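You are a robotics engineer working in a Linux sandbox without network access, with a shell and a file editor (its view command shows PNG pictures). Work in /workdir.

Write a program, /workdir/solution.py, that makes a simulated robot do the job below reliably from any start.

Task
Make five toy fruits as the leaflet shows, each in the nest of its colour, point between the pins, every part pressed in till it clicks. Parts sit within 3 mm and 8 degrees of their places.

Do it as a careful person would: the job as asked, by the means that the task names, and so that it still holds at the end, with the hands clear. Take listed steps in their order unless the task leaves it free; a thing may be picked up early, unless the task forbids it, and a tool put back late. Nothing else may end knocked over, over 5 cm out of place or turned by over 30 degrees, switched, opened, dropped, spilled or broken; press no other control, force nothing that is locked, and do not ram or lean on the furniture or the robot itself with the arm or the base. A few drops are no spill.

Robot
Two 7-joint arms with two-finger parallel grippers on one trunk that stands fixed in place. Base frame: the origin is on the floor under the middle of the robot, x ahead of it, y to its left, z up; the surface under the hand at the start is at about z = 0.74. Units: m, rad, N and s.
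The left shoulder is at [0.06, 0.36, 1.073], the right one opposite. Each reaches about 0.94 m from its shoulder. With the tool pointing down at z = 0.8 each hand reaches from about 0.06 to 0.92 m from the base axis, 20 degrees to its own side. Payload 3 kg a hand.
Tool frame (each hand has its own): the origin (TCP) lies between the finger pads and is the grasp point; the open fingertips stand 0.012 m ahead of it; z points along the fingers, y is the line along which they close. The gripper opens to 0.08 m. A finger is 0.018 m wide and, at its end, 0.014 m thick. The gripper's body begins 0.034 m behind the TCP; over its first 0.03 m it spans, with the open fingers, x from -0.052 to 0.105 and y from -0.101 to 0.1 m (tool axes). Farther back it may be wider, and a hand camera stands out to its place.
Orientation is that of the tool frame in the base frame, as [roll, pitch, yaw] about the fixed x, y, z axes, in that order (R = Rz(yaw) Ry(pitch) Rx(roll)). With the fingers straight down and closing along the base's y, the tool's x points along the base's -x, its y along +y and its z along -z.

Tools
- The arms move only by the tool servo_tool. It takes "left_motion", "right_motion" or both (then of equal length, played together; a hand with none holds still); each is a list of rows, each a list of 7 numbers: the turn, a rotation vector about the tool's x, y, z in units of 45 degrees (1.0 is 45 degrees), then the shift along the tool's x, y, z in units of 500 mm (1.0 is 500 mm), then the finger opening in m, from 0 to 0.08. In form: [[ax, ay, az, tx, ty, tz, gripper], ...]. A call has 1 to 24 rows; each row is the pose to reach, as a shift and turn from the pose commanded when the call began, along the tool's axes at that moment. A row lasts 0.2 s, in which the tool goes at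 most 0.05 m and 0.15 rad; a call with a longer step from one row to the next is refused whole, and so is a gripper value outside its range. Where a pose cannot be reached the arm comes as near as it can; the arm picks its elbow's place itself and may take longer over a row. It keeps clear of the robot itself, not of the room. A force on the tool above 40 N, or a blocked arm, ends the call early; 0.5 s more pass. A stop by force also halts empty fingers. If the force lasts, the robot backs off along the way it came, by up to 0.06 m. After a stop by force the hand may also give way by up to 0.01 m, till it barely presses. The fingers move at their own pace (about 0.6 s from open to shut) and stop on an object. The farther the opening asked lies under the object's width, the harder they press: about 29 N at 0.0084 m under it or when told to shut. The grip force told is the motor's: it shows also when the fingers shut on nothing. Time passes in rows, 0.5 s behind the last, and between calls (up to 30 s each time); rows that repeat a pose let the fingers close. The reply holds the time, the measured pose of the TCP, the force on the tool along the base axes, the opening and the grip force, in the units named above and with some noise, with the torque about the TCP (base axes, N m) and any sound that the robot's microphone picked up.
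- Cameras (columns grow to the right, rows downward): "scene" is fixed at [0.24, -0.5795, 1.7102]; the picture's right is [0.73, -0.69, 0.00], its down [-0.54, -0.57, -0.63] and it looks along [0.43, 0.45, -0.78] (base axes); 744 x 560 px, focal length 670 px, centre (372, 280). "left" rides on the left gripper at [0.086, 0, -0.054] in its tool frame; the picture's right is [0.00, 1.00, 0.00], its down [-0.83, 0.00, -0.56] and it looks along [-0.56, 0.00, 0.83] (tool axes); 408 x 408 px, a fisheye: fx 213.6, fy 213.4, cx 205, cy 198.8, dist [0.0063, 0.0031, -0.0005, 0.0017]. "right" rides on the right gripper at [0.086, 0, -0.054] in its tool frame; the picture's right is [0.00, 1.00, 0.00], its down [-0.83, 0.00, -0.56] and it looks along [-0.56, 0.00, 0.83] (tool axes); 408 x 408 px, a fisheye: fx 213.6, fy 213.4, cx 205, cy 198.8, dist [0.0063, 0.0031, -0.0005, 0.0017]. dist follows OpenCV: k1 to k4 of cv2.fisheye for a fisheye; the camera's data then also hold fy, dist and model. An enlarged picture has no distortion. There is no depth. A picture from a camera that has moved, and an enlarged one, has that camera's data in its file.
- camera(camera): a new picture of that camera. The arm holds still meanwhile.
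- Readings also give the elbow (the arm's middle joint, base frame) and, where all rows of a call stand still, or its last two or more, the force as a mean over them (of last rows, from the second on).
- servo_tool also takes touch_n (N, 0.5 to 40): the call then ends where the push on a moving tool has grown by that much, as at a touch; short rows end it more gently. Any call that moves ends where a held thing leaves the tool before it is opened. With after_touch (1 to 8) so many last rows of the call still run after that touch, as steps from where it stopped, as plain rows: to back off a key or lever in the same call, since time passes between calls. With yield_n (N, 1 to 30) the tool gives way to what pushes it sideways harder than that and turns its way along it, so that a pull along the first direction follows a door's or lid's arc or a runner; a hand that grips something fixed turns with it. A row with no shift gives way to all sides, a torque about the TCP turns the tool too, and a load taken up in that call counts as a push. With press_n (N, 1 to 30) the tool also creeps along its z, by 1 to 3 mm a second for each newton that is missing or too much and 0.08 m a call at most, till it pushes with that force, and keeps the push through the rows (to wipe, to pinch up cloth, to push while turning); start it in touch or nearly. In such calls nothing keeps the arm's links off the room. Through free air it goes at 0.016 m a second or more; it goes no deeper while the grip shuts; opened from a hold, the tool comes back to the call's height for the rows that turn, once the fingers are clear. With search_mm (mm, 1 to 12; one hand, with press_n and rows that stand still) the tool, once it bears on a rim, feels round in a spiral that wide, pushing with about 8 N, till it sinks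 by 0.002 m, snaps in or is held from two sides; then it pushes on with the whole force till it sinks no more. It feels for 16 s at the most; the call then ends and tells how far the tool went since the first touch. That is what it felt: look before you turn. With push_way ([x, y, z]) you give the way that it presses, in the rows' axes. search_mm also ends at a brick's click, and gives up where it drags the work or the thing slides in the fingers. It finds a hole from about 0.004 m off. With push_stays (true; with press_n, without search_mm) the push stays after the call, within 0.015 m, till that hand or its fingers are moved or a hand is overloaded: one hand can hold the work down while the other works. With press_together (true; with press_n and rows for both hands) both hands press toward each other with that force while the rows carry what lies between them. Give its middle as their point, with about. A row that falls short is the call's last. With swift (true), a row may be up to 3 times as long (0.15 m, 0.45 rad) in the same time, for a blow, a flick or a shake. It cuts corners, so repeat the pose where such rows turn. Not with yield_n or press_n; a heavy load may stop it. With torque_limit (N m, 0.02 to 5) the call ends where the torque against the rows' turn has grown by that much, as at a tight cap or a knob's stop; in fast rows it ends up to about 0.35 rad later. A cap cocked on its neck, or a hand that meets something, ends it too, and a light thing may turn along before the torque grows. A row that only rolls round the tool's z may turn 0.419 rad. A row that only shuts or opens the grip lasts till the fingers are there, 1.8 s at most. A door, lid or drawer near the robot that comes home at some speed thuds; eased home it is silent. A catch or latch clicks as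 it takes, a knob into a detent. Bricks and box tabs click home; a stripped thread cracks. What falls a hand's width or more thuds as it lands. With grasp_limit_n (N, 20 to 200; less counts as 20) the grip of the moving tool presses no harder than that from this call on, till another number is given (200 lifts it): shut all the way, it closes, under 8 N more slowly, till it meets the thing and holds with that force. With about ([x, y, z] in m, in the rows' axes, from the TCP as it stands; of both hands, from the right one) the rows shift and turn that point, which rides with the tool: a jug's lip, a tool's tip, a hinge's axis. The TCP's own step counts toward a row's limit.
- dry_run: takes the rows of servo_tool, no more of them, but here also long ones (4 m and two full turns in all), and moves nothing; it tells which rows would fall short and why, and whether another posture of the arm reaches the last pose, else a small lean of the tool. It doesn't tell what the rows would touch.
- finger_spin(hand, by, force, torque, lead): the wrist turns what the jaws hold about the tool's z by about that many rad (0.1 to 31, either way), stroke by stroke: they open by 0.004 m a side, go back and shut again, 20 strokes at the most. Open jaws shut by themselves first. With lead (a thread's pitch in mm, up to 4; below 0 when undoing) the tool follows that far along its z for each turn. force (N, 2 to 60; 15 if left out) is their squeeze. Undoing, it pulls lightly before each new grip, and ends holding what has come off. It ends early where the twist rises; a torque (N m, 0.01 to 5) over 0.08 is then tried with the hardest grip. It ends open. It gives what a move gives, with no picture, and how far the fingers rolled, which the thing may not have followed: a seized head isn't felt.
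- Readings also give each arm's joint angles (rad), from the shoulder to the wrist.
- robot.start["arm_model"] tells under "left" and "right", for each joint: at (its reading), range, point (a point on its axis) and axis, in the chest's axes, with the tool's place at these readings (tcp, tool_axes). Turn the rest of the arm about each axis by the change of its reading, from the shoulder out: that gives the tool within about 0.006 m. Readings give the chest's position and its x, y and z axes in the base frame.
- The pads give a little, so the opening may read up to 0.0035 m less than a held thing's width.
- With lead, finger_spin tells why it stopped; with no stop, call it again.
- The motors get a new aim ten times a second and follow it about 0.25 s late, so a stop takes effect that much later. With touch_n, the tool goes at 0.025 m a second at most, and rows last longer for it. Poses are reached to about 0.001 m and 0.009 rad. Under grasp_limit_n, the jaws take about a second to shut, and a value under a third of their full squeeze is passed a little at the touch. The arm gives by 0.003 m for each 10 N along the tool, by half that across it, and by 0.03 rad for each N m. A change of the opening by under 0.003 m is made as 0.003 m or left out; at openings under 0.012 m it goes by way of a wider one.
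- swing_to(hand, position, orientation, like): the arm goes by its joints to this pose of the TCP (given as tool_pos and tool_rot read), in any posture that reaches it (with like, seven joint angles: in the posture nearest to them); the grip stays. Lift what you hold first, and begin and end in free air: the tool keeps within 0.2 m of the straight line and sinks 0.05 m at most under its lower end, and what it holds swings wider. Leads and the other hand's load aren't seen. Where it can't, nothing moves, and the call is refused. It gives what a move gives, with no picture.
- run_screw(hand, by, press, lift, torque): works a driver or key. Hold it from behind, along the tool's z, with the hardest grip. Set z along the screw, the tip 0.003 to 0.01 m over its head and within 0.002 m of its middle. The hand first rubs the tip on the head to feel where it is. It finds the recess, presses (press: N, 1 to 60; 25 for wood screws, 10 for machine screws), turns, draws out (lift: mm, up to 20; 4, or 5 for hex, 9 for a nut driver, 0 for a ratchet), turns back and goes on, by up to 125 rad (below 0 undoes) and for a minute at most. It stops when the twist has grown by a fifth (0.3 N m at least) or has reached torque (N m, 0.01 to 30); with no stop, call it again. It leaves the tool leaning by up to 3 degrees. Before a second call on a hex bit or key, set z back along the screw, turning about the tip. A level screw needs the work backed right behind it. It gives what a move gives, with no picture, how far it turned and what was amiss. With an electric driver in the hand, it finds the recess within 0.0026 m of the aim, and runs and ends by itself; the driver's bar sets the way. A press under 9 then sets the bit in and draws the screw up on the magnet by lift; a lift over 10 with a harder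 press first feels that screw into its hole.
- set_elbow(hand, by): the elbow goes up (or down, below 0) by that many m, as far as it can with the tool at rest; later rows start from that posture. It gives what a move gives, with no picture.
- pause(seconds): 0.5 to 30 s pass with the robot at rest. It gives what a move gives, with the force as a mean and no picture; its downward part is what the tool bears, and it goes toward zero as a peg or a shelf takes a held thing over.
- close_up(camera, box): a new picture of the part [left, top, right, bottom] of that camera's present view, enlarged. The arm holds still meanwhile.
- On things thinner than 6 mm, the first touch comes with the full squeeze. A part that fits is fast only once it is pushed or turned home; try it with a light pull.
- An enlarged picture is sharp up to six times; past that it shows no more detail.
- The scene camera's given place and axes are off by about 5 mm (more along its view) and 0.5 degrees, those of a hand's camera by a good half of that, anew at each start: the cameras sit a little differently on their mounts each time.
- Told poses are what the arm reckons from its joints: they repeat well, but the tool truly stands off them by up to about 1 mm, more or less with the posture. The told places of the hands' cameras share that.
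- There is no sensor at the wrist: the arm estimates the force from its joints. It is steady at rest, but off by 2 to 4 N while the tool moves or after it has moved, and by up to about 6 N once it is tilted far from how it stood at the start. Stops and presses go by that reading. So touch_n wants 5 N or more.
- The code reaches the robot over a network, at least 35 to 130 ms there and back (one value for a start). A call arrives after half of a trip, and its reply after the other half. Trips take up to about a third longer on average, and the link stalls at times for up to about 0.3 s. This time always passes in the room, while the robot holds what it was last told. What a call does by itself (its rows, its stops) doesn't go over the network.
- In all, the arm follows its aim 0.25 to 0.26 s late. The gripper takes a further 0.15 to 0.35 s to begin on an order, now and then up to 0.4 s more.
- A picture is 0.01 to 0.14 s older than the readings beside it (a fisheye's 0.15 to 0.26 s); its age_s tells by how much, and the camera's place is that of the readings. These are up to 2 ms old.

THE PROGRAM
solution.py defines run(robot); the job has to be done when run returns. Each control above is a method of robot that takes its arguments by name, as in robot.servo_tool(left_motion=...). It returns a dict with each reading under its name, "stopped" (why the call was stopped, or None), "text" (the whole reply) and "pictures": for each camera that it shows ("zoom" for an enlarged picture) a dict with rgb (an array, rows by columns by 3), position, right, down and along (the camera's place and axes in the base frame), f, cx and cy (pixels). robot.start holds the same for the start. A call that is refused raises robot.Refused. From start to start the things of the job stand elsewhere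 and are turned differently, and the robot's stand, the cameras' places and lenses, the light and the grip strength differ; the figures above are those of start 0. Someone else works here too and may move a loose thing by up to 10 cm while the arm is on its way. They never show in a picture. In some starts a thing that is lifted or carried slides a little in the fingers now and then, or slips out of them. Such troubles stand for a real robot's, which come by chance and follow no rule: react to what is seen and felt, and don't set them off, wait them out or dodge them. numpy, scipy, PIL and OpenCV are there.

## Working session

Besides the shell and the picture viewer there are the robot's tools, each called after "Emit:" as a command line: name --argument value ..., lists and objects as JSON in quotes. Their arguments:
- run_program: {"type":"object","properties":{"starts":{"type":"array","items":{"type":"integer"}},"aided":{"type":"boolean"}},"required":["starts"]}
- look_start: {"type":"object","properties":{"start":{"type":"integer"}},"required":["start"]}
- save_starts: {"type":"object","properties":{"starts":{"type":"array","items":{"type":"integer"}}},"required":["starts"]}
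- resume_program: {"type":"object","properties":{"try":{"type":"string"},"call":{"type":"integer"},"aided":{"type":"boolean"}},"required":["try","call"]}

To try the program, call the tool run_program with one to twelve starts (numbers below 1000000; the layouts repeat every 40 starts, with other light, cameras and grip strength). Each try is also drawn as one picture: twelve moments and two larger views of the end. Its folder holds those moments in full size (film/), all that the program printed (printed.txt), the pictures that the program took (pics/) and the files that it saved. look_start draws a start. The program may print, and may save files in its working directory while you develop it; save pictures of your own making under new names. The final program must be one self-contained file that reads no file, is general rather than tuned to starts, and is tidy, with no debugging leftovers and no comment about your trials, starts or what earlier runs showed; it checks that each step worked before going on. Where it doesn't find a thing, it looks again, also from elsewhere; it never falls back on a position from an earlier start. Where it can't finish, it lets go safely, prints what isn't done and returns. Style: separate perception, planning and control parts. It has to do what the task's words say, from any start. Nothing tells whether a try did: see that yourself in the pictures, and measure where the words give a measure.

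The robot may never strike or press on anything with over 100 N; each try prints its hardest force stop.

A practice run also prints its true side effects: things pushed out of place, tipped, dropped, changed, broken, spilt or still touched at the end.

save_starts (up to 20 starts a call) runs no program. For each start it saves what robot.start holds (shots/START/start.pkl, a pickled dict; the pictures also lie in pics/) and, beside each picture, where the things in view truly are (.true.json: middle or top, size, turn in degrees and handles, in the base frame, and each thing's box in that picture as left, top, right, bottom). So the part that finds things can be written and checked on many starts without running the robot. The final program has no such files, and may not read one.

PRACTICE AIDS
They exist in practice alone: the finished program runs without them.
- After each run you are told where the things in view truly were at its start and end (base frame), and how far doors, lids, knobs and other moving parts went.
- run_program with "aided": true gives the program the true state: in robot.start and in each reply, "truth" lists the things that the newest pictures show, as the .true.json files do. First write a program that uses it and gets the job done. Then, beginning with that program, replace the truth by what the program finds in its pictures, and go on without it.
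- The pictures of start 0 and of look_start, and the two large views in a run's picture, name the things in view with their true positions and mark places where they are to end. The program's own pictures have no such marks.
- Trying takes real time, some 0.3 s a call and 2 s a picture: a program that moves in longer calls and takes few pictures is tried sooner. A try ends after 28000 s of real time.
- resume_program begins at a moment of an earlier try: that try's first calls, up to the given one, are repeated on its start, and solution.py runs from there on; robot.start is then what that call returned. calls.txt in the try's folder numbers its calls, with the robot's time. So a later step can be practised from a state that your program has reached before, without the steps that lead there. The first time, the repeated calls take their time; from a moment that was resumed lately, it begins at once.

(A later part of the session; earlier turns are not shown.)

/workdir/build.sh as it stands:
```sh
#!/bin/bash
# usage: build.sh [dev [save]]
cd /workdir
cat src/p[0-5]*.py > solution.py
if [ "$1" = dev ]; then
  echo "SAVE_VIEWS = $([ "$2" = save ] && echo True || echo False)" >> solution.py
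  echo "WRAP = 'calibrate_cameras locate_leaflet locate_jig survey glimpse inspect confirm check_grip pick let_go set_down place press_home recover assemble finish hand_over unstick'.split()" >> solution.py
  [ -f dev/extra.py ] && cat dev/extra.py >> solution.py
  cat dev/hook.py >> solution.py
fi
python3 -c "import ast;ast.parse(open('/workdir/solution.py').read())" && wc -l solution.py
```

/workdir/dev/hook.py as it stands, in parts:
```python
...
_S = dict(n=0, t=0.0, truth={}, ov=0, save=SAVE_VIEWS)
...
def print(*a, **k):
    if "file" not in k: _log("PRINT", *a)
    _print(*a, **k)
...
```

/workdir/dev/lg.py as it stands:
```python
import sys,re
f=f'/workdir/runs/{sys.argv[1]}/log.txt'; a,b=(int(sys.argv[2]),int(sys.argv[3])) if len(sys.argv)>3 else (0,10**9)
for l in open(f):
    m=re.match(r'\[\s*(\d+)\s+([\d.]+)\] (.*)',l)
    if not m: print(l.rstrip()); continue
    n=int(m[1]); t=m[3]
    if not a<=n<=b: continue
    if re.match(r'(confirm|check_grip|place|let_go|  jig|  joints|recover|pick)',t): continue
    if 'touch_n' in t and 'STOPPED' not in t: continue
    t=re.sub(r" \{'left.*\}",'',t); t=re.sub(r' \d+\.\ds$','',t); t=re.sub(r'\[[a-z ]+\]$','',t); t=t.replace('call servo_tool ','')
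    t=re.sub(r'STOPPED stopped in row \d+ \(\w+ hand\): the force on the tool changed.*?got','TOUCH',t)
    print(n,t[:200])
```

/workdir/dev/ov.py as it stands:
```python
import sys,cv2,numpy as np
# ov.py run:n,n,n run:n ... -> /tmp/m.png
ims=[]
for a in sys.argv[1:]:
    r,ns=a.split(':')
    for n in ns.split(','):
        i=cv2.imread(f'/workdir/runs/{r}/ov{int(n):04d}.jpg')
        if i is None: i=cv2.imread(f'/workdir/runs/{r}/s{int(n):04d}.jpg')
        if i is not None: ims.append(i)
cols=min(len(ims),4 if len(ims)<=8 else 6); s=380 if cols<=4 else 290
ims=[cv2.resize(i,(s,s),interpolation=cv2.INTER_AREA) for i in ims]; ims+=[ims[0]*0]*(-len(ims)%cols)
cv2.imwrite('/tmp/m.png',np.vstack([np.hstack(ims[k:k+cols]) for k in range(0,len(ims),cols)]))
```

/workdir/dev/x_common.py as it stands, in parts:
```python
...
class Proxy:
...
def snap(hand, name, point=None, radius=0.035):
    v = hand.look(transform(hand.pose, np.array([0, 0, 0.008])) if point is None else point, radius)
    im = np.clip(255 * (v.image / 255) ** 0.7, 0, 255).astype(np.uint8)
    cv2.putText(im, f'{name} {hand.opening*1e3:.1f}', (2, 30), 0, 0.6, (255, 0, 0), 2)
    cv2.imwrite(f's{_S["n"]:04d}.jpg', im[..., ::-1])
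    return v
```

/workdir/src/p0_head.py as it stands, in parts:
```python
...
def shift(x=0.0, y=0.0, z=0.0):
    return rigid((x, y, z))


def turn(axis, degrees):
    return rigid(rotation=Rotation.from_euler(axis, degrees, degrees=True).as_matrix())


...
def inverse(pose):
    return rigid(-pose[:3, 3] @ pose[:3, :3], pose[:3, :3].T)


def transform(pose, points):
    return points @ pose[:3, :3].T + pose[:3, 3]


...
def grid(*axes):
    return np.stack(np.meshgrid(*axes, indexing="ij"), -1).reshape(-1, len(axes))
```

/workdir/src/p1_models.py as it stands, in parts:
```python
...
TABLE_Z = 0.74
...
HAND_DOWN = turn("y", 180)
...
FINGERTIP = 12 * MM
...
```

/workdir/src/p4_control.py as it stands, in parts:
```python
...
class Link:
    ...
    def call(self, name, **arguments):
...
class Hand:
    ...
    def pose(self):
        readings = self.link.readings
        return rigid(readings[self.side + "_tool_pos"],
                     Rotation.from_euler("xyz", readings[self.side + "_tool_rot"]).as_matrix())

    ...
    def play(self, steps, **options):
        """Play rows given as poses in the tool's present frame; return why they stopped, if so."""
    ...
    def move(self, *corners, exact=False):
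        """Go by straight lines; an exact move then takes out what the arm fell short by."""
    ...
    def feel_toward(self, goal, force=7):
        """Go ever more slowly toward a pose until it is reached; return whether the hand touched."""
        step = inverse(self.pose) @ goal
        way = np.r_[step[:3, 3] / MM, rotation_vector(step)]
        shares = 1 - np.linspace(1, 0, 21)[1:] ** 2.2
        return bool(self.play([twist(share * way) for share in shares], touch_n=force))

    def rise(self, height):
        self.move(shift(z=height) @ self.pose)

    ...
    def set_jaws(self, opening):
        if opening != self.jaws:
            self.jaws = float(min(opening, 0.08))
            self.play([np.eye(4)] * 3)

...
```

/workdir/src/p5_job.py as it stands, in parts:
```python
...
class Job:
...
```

Emit:
run_program --starts '[8,4]' --aided true

```text
start 8: the program ran to its end; ended at 139 s after 118 calls; force stops 0; side effects: none; picture: runs/030_start8/film.png
truly, at the start (base frame, m): orange back shell middle [0.578, 0.181, 0.752], turned -52.0 degrees; dark leaf sprig middle [0.747, -0.056, 0.758], turned -86.0 degrees; orange face shell middle [0.655, -0.436, 0.768], turned -122.0 degrees; yellow back shell middle [0.71, 0.144, 0.752], turned -92.0 degrees; dark leaf sprig middle [0.748, -0.116, 0.758], turned -97.0 degrees; yellow face shell middle [0.711, -0.476, 0.768], turned -67.0 degrees; red back shell middle [0.596, 0.123, 0.752], turned -7.0 degrees; dark leaf sprig middle [0.748, -0.18, 0.758], turned -88.0 degrees; red face shell middle [0.593, -0.419, 0.768], turned -92.0 degrees; purple back shell middle [0.684, 0.203, 0.752], turned 83.0 degrees; dark leaf sprig middle [0.749, -0.243, 0.758], turned -82.0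 degrees; purple face shell middle [0.589, -0.487, 0.768], turned -152.0 degrees; green back shell middle [0.643, 0.159, 0.752], turned -137.0 degrees; dark leaf sprig middle [0.749, -0.303, 0.758], turned -93.0 degrees; green face shell middle [0.653, -0.499, 0.768], turned -87.0 degrees; small steel tray middle [0.639, 0.161, 0.747], turned 13.0 degrees
truly, at the end (base frame, m): orange back shell middle [0.578, 0.181, 0.752], turned -52.0 degrees; dark leaf sprig middle [0.604, -0.134, 0.772], turned -90.0 degrees; orange face shell middle [0.655, -0.436, 0.768], turned -122.0 degrees; yellow back shell middle [0.71, 0.144, 0.752], turned -92.0 degrees; dark leaf sprig middle [0.748, -0.117, 0.758], turned -97.0 degrees; yellow face shell middle [0.711, -0.476, 0.768], turned -67.0 degrees; red back shell middle [0.628, -0.134, 0.762], turned -90.0 degrees; dark leaf sprig middle [0.748, -0.18, 0.758], turned -88.0 degrees; red face shell middle [0.593, -0.419, 0.768], turned -92.0 degrees; purple back shell middle [0.684, 0.203, 0.752], turned 83.0 degrees; dark leaf sprig middle [0.749, -0.243, 0.758], turned -82.0 degrees; purple face shell middle [0.589, -0.487, 0.768], turned -152.0 degrees; green back shell middle [0.643, 0.159, 0.752], turned -137.0 degrees; dark leaf sprig middle [0.749, -0.303, 0.758], turned -93.0 degrees; green face shell middle [0.653, -0.499, 0.768], turned -87.0 degrees; sprig rest middle [0.748, -0.18, 0.748], turned -90.0 degrees
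Traceback (most recent call last):
  File "solution.py", line 1770, in run
    _run(robot)
    ~~~~^^^^^^^
  File "solution.py", line 1659, in run
    print((dx, dy, dz), 'held', *a, '-> lies', *b, 'stray' * part.stray, np.round((inverse(seat) @ part.pose)[:3, 3] * 1e3, 1))
                                                   ~~~~~~~~^~~~~~~~~~~~
TypeError: can't multiply sequence by non-int of type 'numpy.bool'

calls 118 time 138.4

start 4: the program ran to its end; ended at 130 s after 108 calls; force stops 0; side effects: none; picture: runs/030_start4/film.png
truly, at the start (base frame, m): orange back shell middle [0.645, 0.177, 0.752], turned -78.0 degrees; dark leaf sprig middle [0.783, -0.041, 0.758], turned -88.0 degrees; orange face shell middle [0.621, -0.379, 0.768], turned -134.0 degrees; yellow back shell middle [0.747, 0.086, 0.752], turned -118.0 degrees; dark leaf sprig middle [0.782, -0.101, 0.758], turned -99.0 degrees; yellow face shell middle [0.668, -0.43, 0.768], turned -79.0 degrees; red back shell middle [0.636, 0.117, 0.752], turned -33.0 degrees; dark leaf sprig middle [0.78, -0.164, 0.758], turned -90.0 degrees; red face shell middle [0.564, -0.35, 0.768], turned -104.0 degrees; purple back shell middle [0.75, 0.151, 0.752], turned 57.0 degrees; dark leaf sprig middle [0.778, -0.227, 0.758], turned -84.0 degrees; purple face shell middle [0.547, -0.416, 0.768], turned -164.0 degrees; green back shell middle [0.694, 0.129, 0.752], turned -163.0 degrees; dark leaf sprig middle [0.776, -0.288, 0.758], turned -95.0 degrees; green face shell middle [0.607, -0.441, 0.768], turned -99.0 degrees; sprig rest middle [0.78, -0.164, 0.748], turned -92.0 degrees
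truly, at the end (base frame, m): orange back shell middle [0.645, 0.177, 0.752], turned -78.0 degrees; dark leaf sprig middle [0.655, -0.135, 0.772], turned -97.0 degrees; orange face shell middle [0.621, -0.379, 0.768], turned -134.0 degrees; yellow back shell middle [0.747, 0.086, 0.752], turned -118.0 degrees; dark leaf sprig middle [0.782, -0.101, 0.758], turned -99.0 degrees; yellow face shell middle [0.668, -0.43, 0.768], turned -79.0 degrees; red back shell middle [0.678, -0.134, 0.762], turned -91.0 degrees; dark leaf sprig middle [0.78, -0.164, 0.758], turned -90.0 degrees; red face shell middle [0.564, -0.35, 0.768], turned -104.0 degrees; purple back shell middle [0.75, 0.151, 0.752], turned 57.0 degrees; dark leaf sprig middle [0.778, -0.227, 0.758], turned -84.0 degrees; green back shell middle [0.694, 0.129, 0.752], turned -163.0 degrees; dark leaf sprig middle [0.776, -0.288, 0.758], turned -95.0 degrees; green face shell middle [0.607, -0.441, 0.768], turned -99.0 degrees; sprig rest middle [0.78, -0.164, 0.748], turned -92.0 degrees; small steel tray middle [0.691, 0.133, 0.747], turned -13.0 degrees
Traceback (most recent call last):
  File "solution.py", line 1770, in run
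    _run(robot)
    ~~~~^^^^^^^
  File "solution.py", line 1659, in run
    print((dx, dy, dz), 'held', *a, '-> lies', *b, 'stray' * part.stray, np.round((inverse(seat) @ part.pose)[:3, 3] * 1e3, 1))
                                                   ~~~~~~~~^~~~~~~~~~~~
TypeError: can't multiply sequence by non-int of type 'numpy.bool'

calls 108 time 129.3
```

```bash
cd /workdir && sed -i "s/'stray' \* part.stray/'stray' * bool(part.stray)/" dev/extra.py && ./build.sh dev
```

```text
1774 solution.py
```

Emit:
run_program --starts '[8,4]' --aided true

```text
start 8: the program ran to its end; ended at 512 s after 405 calls; force stops 0; side effects: none; picture: runs/031_start8/film.png
truly, at the start (base frame, m): orange back shell middle [0.578, 0.181, 0.752], turned -52.0 degrees; dark leaf sprig middle [0.747, -0.056, 0.758], turned -86.0 degrees; orange face shell middle [0.655, -0.436, 0.768], turned -122.0 degrees; yellow back shell middle [0.71, 0.144, 0.752], turned -92.0 degrees; dark leaf sprig middle [0.748, -0.116, 0.758], turned -97.0 degrees; yellow face shell middle [0.711, -0.476, 0.768], turned -67.0 degrees; red back shell middle [0.596, 0.123, 0.752], turned -7.0 degrees; dark leaf sprig middle [0.748, -0.18, 0.758], turned -88.0 degrees; red face shell middle [0.593, -0.419, 0.768], turned -92.0 degrees; purple back shell middle [0.684, 0.203, 0.752], turned 83.0 degrees; dark leaf sprig middle [0.749, -0.243, 0.758], turned -82.0 degrees; purple face shell middle [0.589, -0.487, 0.768], turned -152.0 degrees; green back shell middle [0.643, 0.159, 0.752], turned -137.0 degrees; dark leaf sprig middle [0.749, -0.303, 0.758], turned -93.0 degrees; green face shell middle [0.653, -0.499, 0.768], turned -87.0 degrees; small steel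 tray middle [0.639, 0.161, 0.747], turned 13.0 degrees
truly, at the end (base frame, m): orange back shell middle [0.628, -0.01, 0.762], turned -90.0 degrees; dark leaf sprig middle [0.665, -0.321, 0.742], turned 71.0 degrees; orange face shell middle [0.655, -0.436, 0.768], turned -123.0 degrees; yellow back shell middle [0.628, -0.072, 0.762], turned -89.0 degrees; dark leaf sprig middle [0.606, -0.134, 0.767], turned -90.0 degrees; yellow face shell middle [0.711, -0.477, 0.768], turned -68.0 degrees; red back shell middle [0.628, -0.134, 0.762], turned -90.0 degrees; dark leaf sprig middle [0.771, -0.243, 0.75], turned -73.0 degrees; red face shell middle [0.593, -0.419, 0.768], turned -93.0 degrees; purple back shell middle [0.684, 0.203, 0.752], turned 83.0 degrees; dark leaf sprig middle [0.744, -0.252, 0.757], turned -89.0 degrees; purple face shell middle [0.589, -0.487, 0.768], turned -153.0 degrees; green back shell middle [0.643, 0.159, 0.752], turned -137.0 degrees; dark leaf sprig middle [0.76, -0.304, 0.758], turned -79.0 degrees; green face shell middle [0.653, -0.5, 0.768], turned -88.0 degrees; sprig rest middle [0.741, -0.181, 0.748], turned -83.0 degrees
(0, 0, 1.5) held [-0.  0.  1.] 1.0 1 -> lies [-0.  0.  1.] 1.0 0  [-0.4  0.   1.7]
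(-0.7, 0, 1.5) held [-0.  0.  2.] -1.0 0 -> lies [-0.  0.  1.] -1.0 0  [-0.6  0.4  1.4]
(0.7, 0, 1.5) held [1. 0. 1.] -1.0 1 -> lies [-1.  0.  1.] 1.0 0  [-1.3  0.2  1.3]
trouble the left arm stopped in row 4 (left hand): the held thing left the tool; the commanded pose is now the measured one
(-1.4, 0, 1.5) held [-0.  0.  1.] 0.0 1 -> lies [-0.  0.  1.] 1.0 0  [-1.   0.4  1.5]
(2, 0, 1.5) held [3. 0. 1.] 0.0 1 -> lies [ 1.  0. -4.] 0.0 39 stray [0. 0. 0.]
(0, 1, 1.5) held [-0.  1.  1.] 0.0 1 -> lies [-1.  0.  1.] -3.0 0  [-1.2  0.2  1. ]
(2.6, 0, 1.5) held [3. 0. 1.] 0.0 0 -> lies [ 2. -1.  1.] 2.0 0  [ 1.3 -0.5  1.1]
(-2, 0, 1.5) held [-1.  0.  1.] 1.0 0 -> lies [-0.  0.  1.] -1.0 0  [-0.4 -0.1  1.3]
(0, 1.8, 1.5) held [-0.  0.  1.] 0.0 1 -> lies [-0.  0.  1.] -4.0 0  [-0.4  0.2  0.7]
(3.2, 0, 1.5) held [4. 0. 4.] -1.0 18 -> lies [ 9. 10. 56.] -2.0 15 stray [0. 0. 0.]
trouble the fingers missed the sprig
calls 405 time 511.5

start 4: the program ran to its end; ended at 685 s after 489 calls; force stops 0; side effects: none; picture: runs/031_start4/film.png
truly, at the start (base frame, m): orange back shell middle [0.645, 0.177, 0.752], turned -78.0 degrees; dark leaf sprig middle [0.783, -0.041, 0.758], turned -88.0 degrees; orange face shell middle [0.621, -0.379, 0.768], turned -134.0 degrees; yellow back shell middle [0.747, 0.086, 0.752], turned -118.0 degrees; dark leaf sprig middle [0.782, -0.101, 0.758], turned -99.0 degrees; yellow face shell middle [0.668, -0.43, 0.768], turned -79.0 degrees; red back shell middle [0.636, 0.117, 0.752], turned -33.0 degrees; dark leaf sprig middle [0.78, -0.164, 0.758], turned -90.0 degrees; red face shell middle [0.564, -0.35, 0.768], turned -104.0 degrees; purple back shell middle [0.75, 0.151, 0.752], turned 57.0 degrees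; dark leaf sprig middle [0.778, -0.227, 0.758], turned -84.0 degrees; purple face shell middle [0.547, -0.416, 0.768], turned -164.0 degrees; green back shell middle [0.694, 0.129, 0.752], turned -163.0 degrees; dark leaf sprig middle [0.776, -0.288, 0.758], turned -95.0 degrees; green face shell middle [0.607, -0.441, 0.768], turned -99.0 degrees; sprig rest middle [0.78, -0.164, 0.748], turned -92.0 degrees
truly, at the end (base frame, m): orange back shell middle [0.678, -0.01, 0.762], turned -89.0 degrees; dark leaf sprig middle [0.649, -0.132, 0.754], turned -103.0 degrees; orange face shell middle [0.621, -0.379, 0.768], turned -134.0 degrees; yellow back shell middle [0.678, -0.072, 0.762], turned -89.0 degrees; dark leaf sprig middle [0.651, -0.006, 0.764], turned -84.0 degrees; yellow face shell middle [0.668, -0.43, 0.768], turned -79.0 degrees; red back shell middle [0.678, -0.134, 0.762], turned -90.0 degrees; dark leaf sprig middle [0.645, -0.056, 0.754], turned -104.0 degrees; red face shell middle [0.564, -0.35, 0.768], turned -104.0 degrees; purple back shell middle [0.678, -0.196, 0.762], turned -90.0 degrees; dark leaf sprig middle [0.654, -0.196, 0.772], turned -89.0 degrees; green back shell middle [0.694, 0.129, 0.752], turned -163.0 degrees; dark leaf sprig middle [0.776, -0.288, 0.758], turned -95.0 degrees; green face shell middle [0.607, -0.441, 0.768], turned -99.0 degrees; sprig rest middle [0.78, -0.164, 0.748], turned -92.0 degrees; peg board middle [0.605, -0.404, 0.756], turned -114.0 degrees
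(0, 0, 0.5) held [-0.  0.  1.] 0.0 1 -> lies [-1.  0.  1.] 5.0 0  [-0.8 -0.3  1.2]
(0, 0, 2.5) held [2. 0. 2.] -1.0 3 -> lies [2. 0. 1.] -1.0 0  [2.1 0.  1.4]
(1.4, 0, 2.5) held [1. 0. 3.] 1.0 1 -> lies [-0.  0.  1.] 5.0 0  [-1.  -0.4  1.4]
(1.4, 0, 0.5) held [3. 0. 1.] 0.0 2 -> lies [ -6.   2. -17.] -13.0 174 stray [0. 0. 0.]
(-1.4, 0, 0.5) held [-1.  0.  1.] 0.0 1 -> lies [-1.  0.  1.] 0.0 0  [-0.7  0.3  0.7]
(-1.4, 0, 2.5) held [-0.  0.  2.] 0.0 0 -> lies [-1.  0.  1.] -1.0 0  [-0.7 -0.2  0.9]
(0, 0, -0.5) held [-0. -1.  0.] -1.0 3 -> lies [-0. -1.  1.] 0.0 0  [-0.7 -0.3  0.8]
(2, 0, -0.5) held [3. 0. 0.] 0.0 5 -> lies [-4.  4. -7.] 5.0 64 stray [0. 0. 0.]
(2, 0, 0.5) held [1. 0. 1.] 0.0 5 -> lies [-1.  0.  1.] 0.0 0  [-0.9  0.1  1. ]
(2, 0, 2.5) held [3. 1. 3.] 0.0 0 -> lies [2. 0. 1.] 0.0 0  [2.  0.3 0.7]
(0, 0, 3.5) held [1. 0. 4.] 0.0 1 -> lies [-10.  16. -17.] -15.0 174 stray [0. 0. 0.]
purple fruit: the fingers missed the purple back shell
(-2, 0, 0.5) held [-0.  0.  0.] 1.0 3 -> lies [-1.  0.  1.] 1.0 0  [-1.4  0.1  1.6]
calls 489 time 684.1
```

```bash
cd /workdir && python3 dev/lg.py 031_start8 0 2000 | grep -B3 -A3 "3.2, 0" | cut -c1-170; python3 dev/lg.py 031_start4 0 2000 | grep -B9 -A9 "fingers missed" | cut -c1-170; cat dev/x_common.py; grep mount runs/031_start8/log.txt
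```

```text
356   find1 sprig leaf q0.94 (633.5,-11.0,823.4) h-7.6 l1.3 ERR [-1.1  0.1  0.5] yaw -0.6 
356   slide d[-0.7 -1.8 -0.1] r[-1.4  0.6 -7.9] 0.038
367   find1 sprig leaf q0.00 (605.2,-9.9,771.2) h0.2 l0.2 ERR [ -9.4  -9.9 -55.8] yaw 2.2 
368 PRINT (3.2, 0, 1.5) held [4. 0. 4.] -1.0 18 -> lies [ 9. 10. 56.] -2.0 15 stray [0. 0. 0.]
368 assemble back yellow
368 PLAN yellow back shell at (708.2,148.6,756.7) h-2.3 l2.8: left DEEP_HOLD az0 p0  -> seat cost 8
374   find1 back yellow q0.94 (706.4,144.2,759.7) h-2.2 l0.4 ERR [-0.   0.   7.7] yaw -0.2 
390   find1 sprig leaf q0.81 (685.2,-71.9,823.1) h0.8 l0.1 ERR [-0.4  0.1  0.1] yaw 0.8 
390   find1 sprig leaf q0.91 (684.7,-72.1,823.4) h0.0 l0.9 ERR [-0.9 -0.1  0.4] yaw 0.0 
390   slide d[-0.5 -0.1  0.3] r[ 0.6  0.6 -0.8] 0.0384
402   find1 sprig leaf q0.08 (647.4,-59.3,760.6) h-15.9 l1.1 ERR [ 1.8 -3.2  6.6] yaw -1.9 
403 PRINT (0, 0, 3.5) held [1. 0. 4.] 0.0 1 -> lies [-10.  16. -17.] -15.0 174 stray [0. 0. 0.]
403 assemble back purple
403 PLAN purple back shell at (752.4,149.1,760.4) h147.3 l0.5: left DEEP_HOLD az-22 p-15 F -> seat cost 47
409   find1 back purple q0.90 (752.1,149.5,761.2) h147.1 l0.8 ERR [-0.9  0.5  9.2] yaw 0.1 
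410   find1 back green q0.90 (692.8,132.1,760.6) h-72.7 l0.6 ERR [-0.1 -0.4  8.7] yaw 0.3 
417 PRINT purple fruit: the fingers missed the purple back shell
418    call pause {'seconds': 1.5}  [] [-1.1, 0.8, -1.3] [0.4202, -0.4502, 1.0002] 0.0603
419 PLAN purple back shell at (752.1,149.5,761.2) h147.1 l0.8: left DEEP_HOLD az0 p0  -> table cost 45
424   find1 back purple q0.89 (755.8,114.5,758.4) h151.7 l1.8 ERR [-1.4  0.2  6.4] yaw 1.7 
424 PLAN purple back shell at (755.8,114.5,758.4) h151.7 l1.8: left DEEP_HOLD az0 p0  -> table cost 47
426   find1 back purple q0.95 (757.6,113.9,760.8) h150.5 l0.2 ERR [ 0.4 -0.3  8.8] yaw 0.5 
427   find1 back green q0.70 (693.2,131.8,760.6) h-71.1 l2.8 ERR [ 0.4 -0.6  8.7] yaw 1.9 
433   grip d[-0.2  0.3  6.5] r[  -0.4 -180.     0.1] 0.0328
433 set_down left 
437    {'touch_n': 6} TOUCH [] [1.1, -0.6, 0.4] [0.5297, -0.0349, 0.7631] 0.0328

# ---- experiment helpers (dev only) ----
import pickle
class Proxy:
    def __init__(self, robot, number):
        self._r = robot
        self.start = dict(pickle.load(open(f'/workdir/shots/{number}/start.pkl', 'rb')))
        self.start.update({k: v for k, v in robot.start.items() if k not in ('pictures',)})
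        if 'left_tool_pos' not in robot.start:
            self.start.update({k: v for k, v in robot.pause(seconds=0.5).items() if k != 'pictures'})
    def __getattr__(self, name):
        return getattr(self._r, name)
def snap(hand, name, point=None, radius=0.035):
    v = hand.look(transform(hand.pose, np.array([0, 0, 0.008])) if point is None else point, radius)
    im = np.clip(255 * (v.image / 255) ** 0.7, 0, 255).astype(np.uint8)
    cv2.putText(im, f'{name} {hand.opening*1e3:.1f}', (2, 30), 0, 0.6, (255, 0, 0), 2)
    cv2.imwrite(f's{_S["n"]:04d}.jpg', im[..., ::-1])
    return v
[   8   10.5]   mount q0.99 d[-0.4 -0.1  5.1] r[-0.1 -0.2 -0. ]
[  12   13.3]   mount q1.00 d[-4.4  0.8 -7.1] r[-0.  -0.3 -0.2]
```

```bash
cd /workdir/dev && cat x_common.py > extra.py && cat >> extra.py <<'EOF'

def where(job, hand):
    job.link.call('camera', camera=hand.side)
    tr = _S['truth']; tr = tr['things'] if isinstance(tr, dict) else tr
    t = min([t for t in tr if 'leaf sprig' in t['name']], key=lambda t: np.linalg.norm(np.array(t['centre']) - hand.pose[:3, 3]))
    return np.round(transform(inverse(hand.pose), np.array(t['centre'])) * 1e3, 1), t['centre'], t['yaw'], t.get('tilt')
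def run(robot):
    job = Job(Proxy(robot, 8))
    hand = min(job.hands.values(), key=lambda h: h.pose[2, 3])
    snap(hand, 'start', radius=0.045); print(hand.side, where(job, hand))
    hand.move(shift(0.5, -0.02, 0.83) @ HAND_DOWN, shift(0.5, -0.02, 0.775) @ HAND_DOWN)
    snap(hand, 'low', radius=0.045); print(where(job, hand))
    for name, steps in (('y', [shift(y=0.04), np.eye(4), shift(y=-0.04), np.eye(4)] * 2), ('y2', [shift(y=0.07), shift(y=-0.07)] * 4 + [np.eye(4)] * 2), ('z', [shift(z=-0.1), np.eye(4)] * 4), ('roll', [turn('z', 12), turn('z', -12)] * 4 + [np.eye(4)])):
        print(name, hand.play(steps + [np.eye(4)] * 2, swift=True))
        snap(hand, name, radius=0.045); print(where(job, hand))
EOF
cd .. && ./build.sh dev
```

```text
1701 solution.py
```

Emit:
resume_program --try "031_start8" --call 368 --aided true

```text
start 8: the program ran to its end; ended at 462 s after 17 calls; force stops 0; side effects: fruit sprig red is still touched; picture: runs/032_start8/film.png
truly, at the start (base frame, m): orange back shell middle [0.578, 0.181, 0.752], turned -52.0 degrees; dark leaf sprig middle [0.747, -0.056, 0.758], turned -86.0 degrees; orange face shell middle [0.655, -0.436, 0.768], turned -122.0 degrees; yellow back shell middle [0.71, 0.144, 0.752], turned -92.0 degrees; dark leaf sprig middle [0.748, -0.116, 0.758], turned -97.0 degrees; yellow face shell middle [0.711, -0.476, 0.768], turned -67.0 degrees; red back shell middle [0.596, 0.123, 0.752], turned -7.0 degrees; dark leaf sprig middle [0.748, -0.18, 0.758], turned -88.0 degrees; red face shell middle [0.593, -0.419, 0.768], turned -92.0 degrees; purple back shell middle [0.684, 0.203, 0.752], turned 83.0 degrees; dark leaf sprig middle [0.749, -0.243, 0.758], turned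 -82.0 degrees; purple face shell middle [0.589, -0.487, 0.768], turned -152.0 degrees; green back shell middle [0.643, 0.159, 0.752], turned -137.0 degrees; dark leaf sprig middle [0.749, -0.303, 0.758], turned -93.0 degrees; green face shell middle [0.653, -0.499, 0.768], turned -87.0 degrees; small steel tray middle [0.639, 0.161, 0.747], turned 13.0 degrees
truly, at the end (base frame, m): orange back shell middle [0.628, -0.01, 0.762], turned -90.0 degrees; dark leaf sprig middle [0.704, -0.07, 0.742], turned -34.0 degrees; orange face shell middle [0.655, -0.436, 0.768], turned -122.0 degrees; yellow back shell middle [0.71, 0.144, 0.752], turned -92.0 degrees; dark leaf sprig middle [0.606, -0.134, 0.767], turned -90.0 degrees; yellow face shell middle [0.711, -0.476, 0.768], turned -67.0 degrees; red back shell middle [0.628, -0.134, 0.762], turned -90.0 degrees; dark leaf sprig middle [0.51, -0.009, 0.773], turned -99.0 degrees; red face shell middle [0.593, -0.419, 0.768], turned -92.0 degrees; purple back shell middle [0.684, 0.203, 0.752], turned 83.0 degrees; dark leaf sprig middle [0.749, -0.243, 0.758], turned -82.0 degrees; purple face shell middle [0.589, -0.487, 0.768], turned -152.0 degrees; green back shell middle [0.643, 0.159, 0.752], turned -137.0 degrees; dark leaf sprig middle [0.749, -0.303, 0.758], turned -93.0 degrees; green face shell middle [0.653, -0.499, 0.768], turned -87.0 degrees; small steel tray middle [0.639, 0.161, 0.747], turned 13.0 degrees
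right (array([-10.2,  10.1,   2. ]), [0.614, 0.0, 0.827], -92.0, 15)
(array([-10.8,  10.7,   1.1]), [0.51, -0.009, 0.774], -100.0, 16)
y None
(array([-10.2,  10.4,   1.9]), [0.51, -0.01, 0.773], -99.0, 15)
y2 None
(array([-9.6, 11. ,  2.2]), [0.509, -0.009, 0.773], -99.0, 15)
z None
(array([-10.1,  10.8,   1.5]), [0.51, -0.009, 0.774], -99.0, 14)
roll None
(array([-10.1,  10.9,   2.3]), [0.51, -0.009, 0.773], -99.0, 14)
calls 17 time 461.9
```

```bash
cd /workdir; python3 dev/ov.py 032_start8:1 2>/dev/null; cd dev && cat x_common.py > extra.py && cat >> extra.py <<'EOF'

def where(job, hand):
    job.link.call('camera', camera=hand.side)
    tr = _S['truth']; tr = tr['things'] if isinstance(tr, dict) else tr
    t = min([t for t in tr if 'leaf sprig' in t['name']], key=lambda t: np.linalg.norm(np.array(t['centre']) - hand.pose[:3, 3]))
    return np.round(transform(inverse(hand.pose), np.array(t['centre'])) * 1e3, 1), t['centre'], t['yaw'], t.get('tilt')
def run(robot):
    job = Job(Proxy(robot, 8))
    hand = min(job.hands.values(), key=lambda h: h.pose[2, 3])
    hand.move(shift(0.5, -0.02, 0.83) @ HAND_DOWN)
    for pitch in (30, 45, 55):
        tool = shift(0.5, -0.02, TABLE_Z) @ turn('y', pitch) @ HAND_DOWN
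        tips = transform(tool, grid([-0.009, 0.009], [0], [FINGERTIP]))
        tool = shift(z=TABLE_Z - tips[:, 2].min()) @ tool
        hand.move(shift(z=0.03) @ tool)
        t = hand.feel_toward(shift(z=-0.002) @ tool, force=6)
        print(pitch, t, hand.pose[:3, 3], job.link.readings[hand.side + '_wrist_force'], where(job, hand)); snap(hand, str(pitch), radius=0.045)
        hand.rise(0.04)
        print(where(job, hand)); snap(hand, str(pitch), radius=0.045)
EOF
cd .. && ./build.sh dev
```

```text
1705 solution.py
```

View /tmp/m.png

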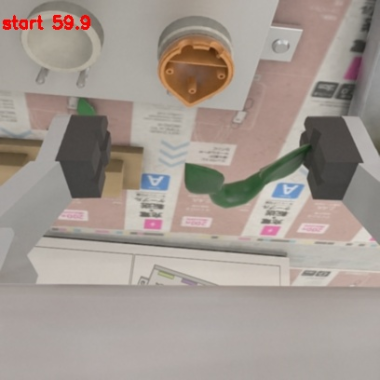

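Emit:
resume_program --try "031_start8" --call 368 --aided true

```text
start 8: the program ran to its end; ended at 470 s after 22 calls; force stops 0; side effects: fruit sprig red is still touched; picture: runs/033_start8/film.png
truly, at the start (base frame, m): orange back shell middle [0.578, 0.181, 0.752], turned -52.0 degrees; dark leaf sprig middle [0.747, -0.056, 0.758], turned -86.0 degrees; orange face shell middle [0.655, -0.436, 0.768], turned -122.0 degrees; yellow back shell middle [0.71, 0.144, 0.752], turned -92.0 degrees; dark leaf sprig middle [0.748, -0.116, 0.758], turned -97.0 degrees; yellow face shell middle [0.711, -0.476, 0.768], turned -67.0 degrees; red back shell middle [0.596, 0.123, 0.752], turned -7.0 degrees; dark leaf sprig middle [0.748, -0.18, 0.758], turned -88.0 degrees; red face shell middle [0.593, -0.419, 0.768], turned -92.0 degrees; purple back shell middle [0.684, 0.203, 0.752], turned 83.0 degrees; dark leaf sprig middle [0.749, -0.243, 0.758], turned -82.0 degrees; purple face shell middle [0.589, -0.487, 0.768], turned -152.0 degrees; green back shell middle [0.643, 0.159, 0.752], turned -137.0 degrees; dark leaf sprig middle [0.749, -0.303, 0.758], turned -93.0 degrees; green face shell middle [0.653, -0.499, 0.768], turned -87.0 degrees; small steel tray middle [0.639, 0.161, 0.747], turned 13.0 degrees
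truly, at the end (base frame, m): orange back shell middle [0.628, -0.01, 0.762], turned -90.0 degrees; dark leaf sprig middle [0.704, -0.07, 0.742], turned -34.0 degrees; yellow back shell middle [0.71, 0.144, 0.752], turned -92.0 degrees; dark leaf sprig middle [0.606, -0.134, 0.767], turned -90.0 degrees; red back shell middle [0.628, -0.134, 0.762], turned -90.0 degrees; dark leaf sprig middle [0.504, -0.01, 0.795], turned -86.0 degrees; red face shell middle [0.593, -0.419, 0.768], turned -92.0 degrees; purple back shell middle [0.684, 0.203, 0.752], turned 83.0 degrees; green back shell middle [0.643, 0.159, 0.752], turned -137.0 degrees; small steel tray middle [0.639, 0.161, 0.747], turned 13.0 degrees; sprig rest middle [0.748, -0.179, 0.748], turned -90.0 degrees; blender jug middle [0.565, 0.75, 0.776], turned -90.0 degrees; leaflet middle [0.948, -0.102, 0.873], turned -94.0 degrees
30 True [ 0.5  -0.02  0.76] [-3.8, -3.4, 3.7] (array([-10.1,  10.6,   1.4]), [0.508, -0.009, 0.749], -90.0, 37)
(array([-10.2,  10.8,   2.4]), [0.508, -0.009, 0.787], -92.0, 36)
45 True [ 0.5  -0.02  0.76] [-2.6, -2.6, 1.7] (array([-9.2, 10.2,  1.2]), [0.506, -0.009, 0.751], -87.0, 51)
(array([-9.4, 10.2,  2.9]), [0.505, -0.01, 0.789], -89.0, 50)
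55 True [ 0.5  -0.02  0.76] [-3.0, -3.1, 3.2] (array([-8.7,  9.7,  2.6]), [0.503, -0.01, 0.755], -86.0, 59)
(array([-9.4,  9.5,  2.3]), [0.504, -0.01, 0.795], -86.0, 59)
calls 22 time 469.9
```

```bash
cd /workdir/dev && python3 - <<'EOF'
s=open('extra.py').read()
i=s.index("    for pitch in (30, 45, 55):")
s=s[:i]+'''    for pitch in (50,):
        tool = shift(0.5, -0.02, TABLE_Z) @ turn('y', pitch) @ HAND_DOWN
        tips = transform(tool, grid([-0.009, 0.009], [0], [FINGERTIP]))
        tool = shift(z=TABLE_Z - tips[:, 2].min()) @ tool
        hand.set_jaws(0.05)
        hand.move(shift(z=0.03) @ tool)
        for force in (6, 10, 15):
            t = hand.feel_toward(shift(z=-0.002) @ tool, force=force)
            print(pitch, force, t, (hand.pose[2, 3] - tool[2, 3]) * 1e3, job.link.readings[hand.side + '_wrist_force'], where(job, hand)); snap(hand, str(force), radius=0.045)
        hand.set_jaws(0.08)
        print(job.link.readings[hand.side + '_wrist_force'], where(job, hand)); snap(hand, 'open', radius=0.045)
        hand.rise(0.04)
        print(where(job, hand)); snap(hand, 'up', radius=0.045)
'''
open('extra.py','w').write(s)
EOF
cd .. && ./build.sh dev
```

```text
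1709 solution.py
```

Emit:
resume_program --try "031_start8" --call 368 --aided true

```text
start 8: the program ran to its end; ended at 466 s after 18 calls; force stops 0; side effects: fruit sprig red is still touched; picture: runs/034_start8/film.png
truly, at the start (base frame, m): orange back shell middle [0.578, 0.181, 0.752], turned -52.0 degrees; dark leaf sprig middle [0.747, -0.056, 0.758], turned -86.0 degrees; orange face shell middle [0.655, -0.436, 0.768], turned -122.0 degrees; yellow back shell middle [0.71, 0.144, 0.752], turned -92.0 degrees; dark leaf sprig middle [0.748, -0.116, 0.758], turned -97.0 degrees; yellow face shell middle [0.711, -0.476, 0.768], turned -67.0 degrees; red back shell middle [0.596, 0.123, 0.752], turned -7.0 degrees; dark leaf sprig middle [0.748, -0.18, 0.758], turned -88.0 degrees; red face shell middle [0.593, -0.419, 0.768], turned -92.0 degrees; purple back shell middle [0.684, 0.203, 0.752], turned 83.0 degrees; dark leaf sprig middle [0.749, -0.243, 0.758], turned -82.0 degrees; purple face shell middle [0.589, -0.487, 0.768], turned -152.0 degrees; green back shell middle [0.643, 0.159, 0.752], turned -137.0 degrees; dark leaf sprig middle [0.749, -0.303, 0.758], turned -93.0 degrees; green face shell middle [0.653, -0.499, 0.768], turned -87.0 degrees; small steel tray middle [0.639, 0.161, 0.747], turned 13.0 degrees
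truly, at the end (base frame, m): orange back shell middle [0.628, -0.01, 0.762], turned -90.0 degrees; dark leaf sprig middle [0.704, -0.07, 0.742], turned -34.0 degrees; yellow back shell middle [0.71, 0.144, 0.752], turned -92.0 degrees; dark leaf sprig middle [0.606, -0.134, 0.767], turned -90.0 degrees; red back shell middle [0.628, -0.134, 0.762], turned -90.0 degrees; dark leaf sprig middle [0.504, -0.001, 0.791], turned -90.0 degrees; purple back shell middle [0.684, 0.203, 0.752], turned 83.0 degrees; green back shell middle [0.643, 0.159, 0.752], turned -137.0 degrees; small steel tray middle [0.639, 0.161, 0.747], turned 13.0 degrees; sprig rest middle [0.748, -0.179, 0.748], turned -90.0 degrees; blender jug middle [0.565, 0.75, 0.776], turned -90.0 degrees; leaflet middle [0.948, -0.102, 0.873], turned -94.0 degrees
50 6 True 3.992148695690756 [-1.9, -2.1, 2.0] (array([-7.8,  5.1,  1.1]), [0.504, -0.014, 0.752], -86.0, 55)
50 10 True 3.792148695690667 [-1.9, -2.7, 1.9] (array([-7.7,  4.4,  0.8]), [0.504, -0.015, 0.752], -88.0, 55)
50 15 True 3.592148695690689 [-2.8, -2.7, 1.2] (array([-6.8,  4.4,  1.6]), [0.503, -0.015, 0.752], -89.0, 56)
[-4.3, -1.2, 1.4] (array([-7. , 19. ,  1.4]), [0.503, -0.001, 0.752], -90.0, 56)
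(array([-7.5, 19.4,  1.4]), [0.504, -0.001, 0.791], -90.0, 56)
calls 18 time 465.5
```

```bash
cd /workdir && for r in 028_start0 028_start4 028_start5 028_start6 028_start9 029_start8; do echo -n "$r: "; python3 dev/lg.py $r | grep -B1 "press_home sprig" | grep find | sed -E 's/.* h(-?[0-9.]+) l.*yaw (-?[0-9.]+).*/\1(\2)/' | tr '\n' ' '; echo; done; python3 dev/lg.py 028_start9 | awk '/assemble back green/{f=1} /assemble sprig yellow/{f=0} f'
```

```text
028_start0: 0.8(0.8) 1.1(0.1) -0.1(-0.1) 0.2(0.2) -0.8(0.2) 
028_start4: 2.5(0.5) 1.3(0.3) -1.4(-0.4) 0.6(-0.4) 3.3(0.3) 
028_start5: 2.6(0.6) -0.4(0.6) 3.5(0.5) 0.7(-0.3) -2.5(0.5) 
028_start6: -1.6(0.4) 0.8(-0.2) 1.3(0.3) 2.6(-0.4) -0.2(-0.2) 
028_start9: -0.4(-0.4) -2.1(-0.1) 1.7(-0.3) -0.8(-0.8) 2.5(-0.5) 
029_start8: 4.5(0.5) 3.4(0.4) 1.1(0.1) -1.6(0.4) -2.5(-0.5) 
330 assemble back green
330 PLAN green back shell at (653.3,174.1,760.4) h-25.8 l0.6: right DEEP_HOLD az12 p-10  -> seat cost 17
334   find1 back green q0.98 (652.6,174.7,760.1) h-26.7 l0.2 ERR [-0.2  0.   8.1] yaw 0.3 
341   grip d[-0.   0.1  6.3] r[  18.4 -169.3   -1.2] 0.0329
345   find1 back green q0.85 (671.0,-259.0,812.2) h0.0 l0.1 ERR [ 0.6 -0.   7.2] yaw -1.0 
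345   find1 back green q0.93 (670.8,-259.1,812.4) h-2.0 l2.7 ERR [ 0.4 -0.2  7.3] yaw -3.0 
345   slide d[0.4 0.1 0.1] r[-2.2  1.7 -2. ] 0.0329
350    {'press_n': 14}  ['heard: snap'] [-4.6, -0.4, 13.5] [0.7229, -0.2584, 0.7757] 0.0329
```

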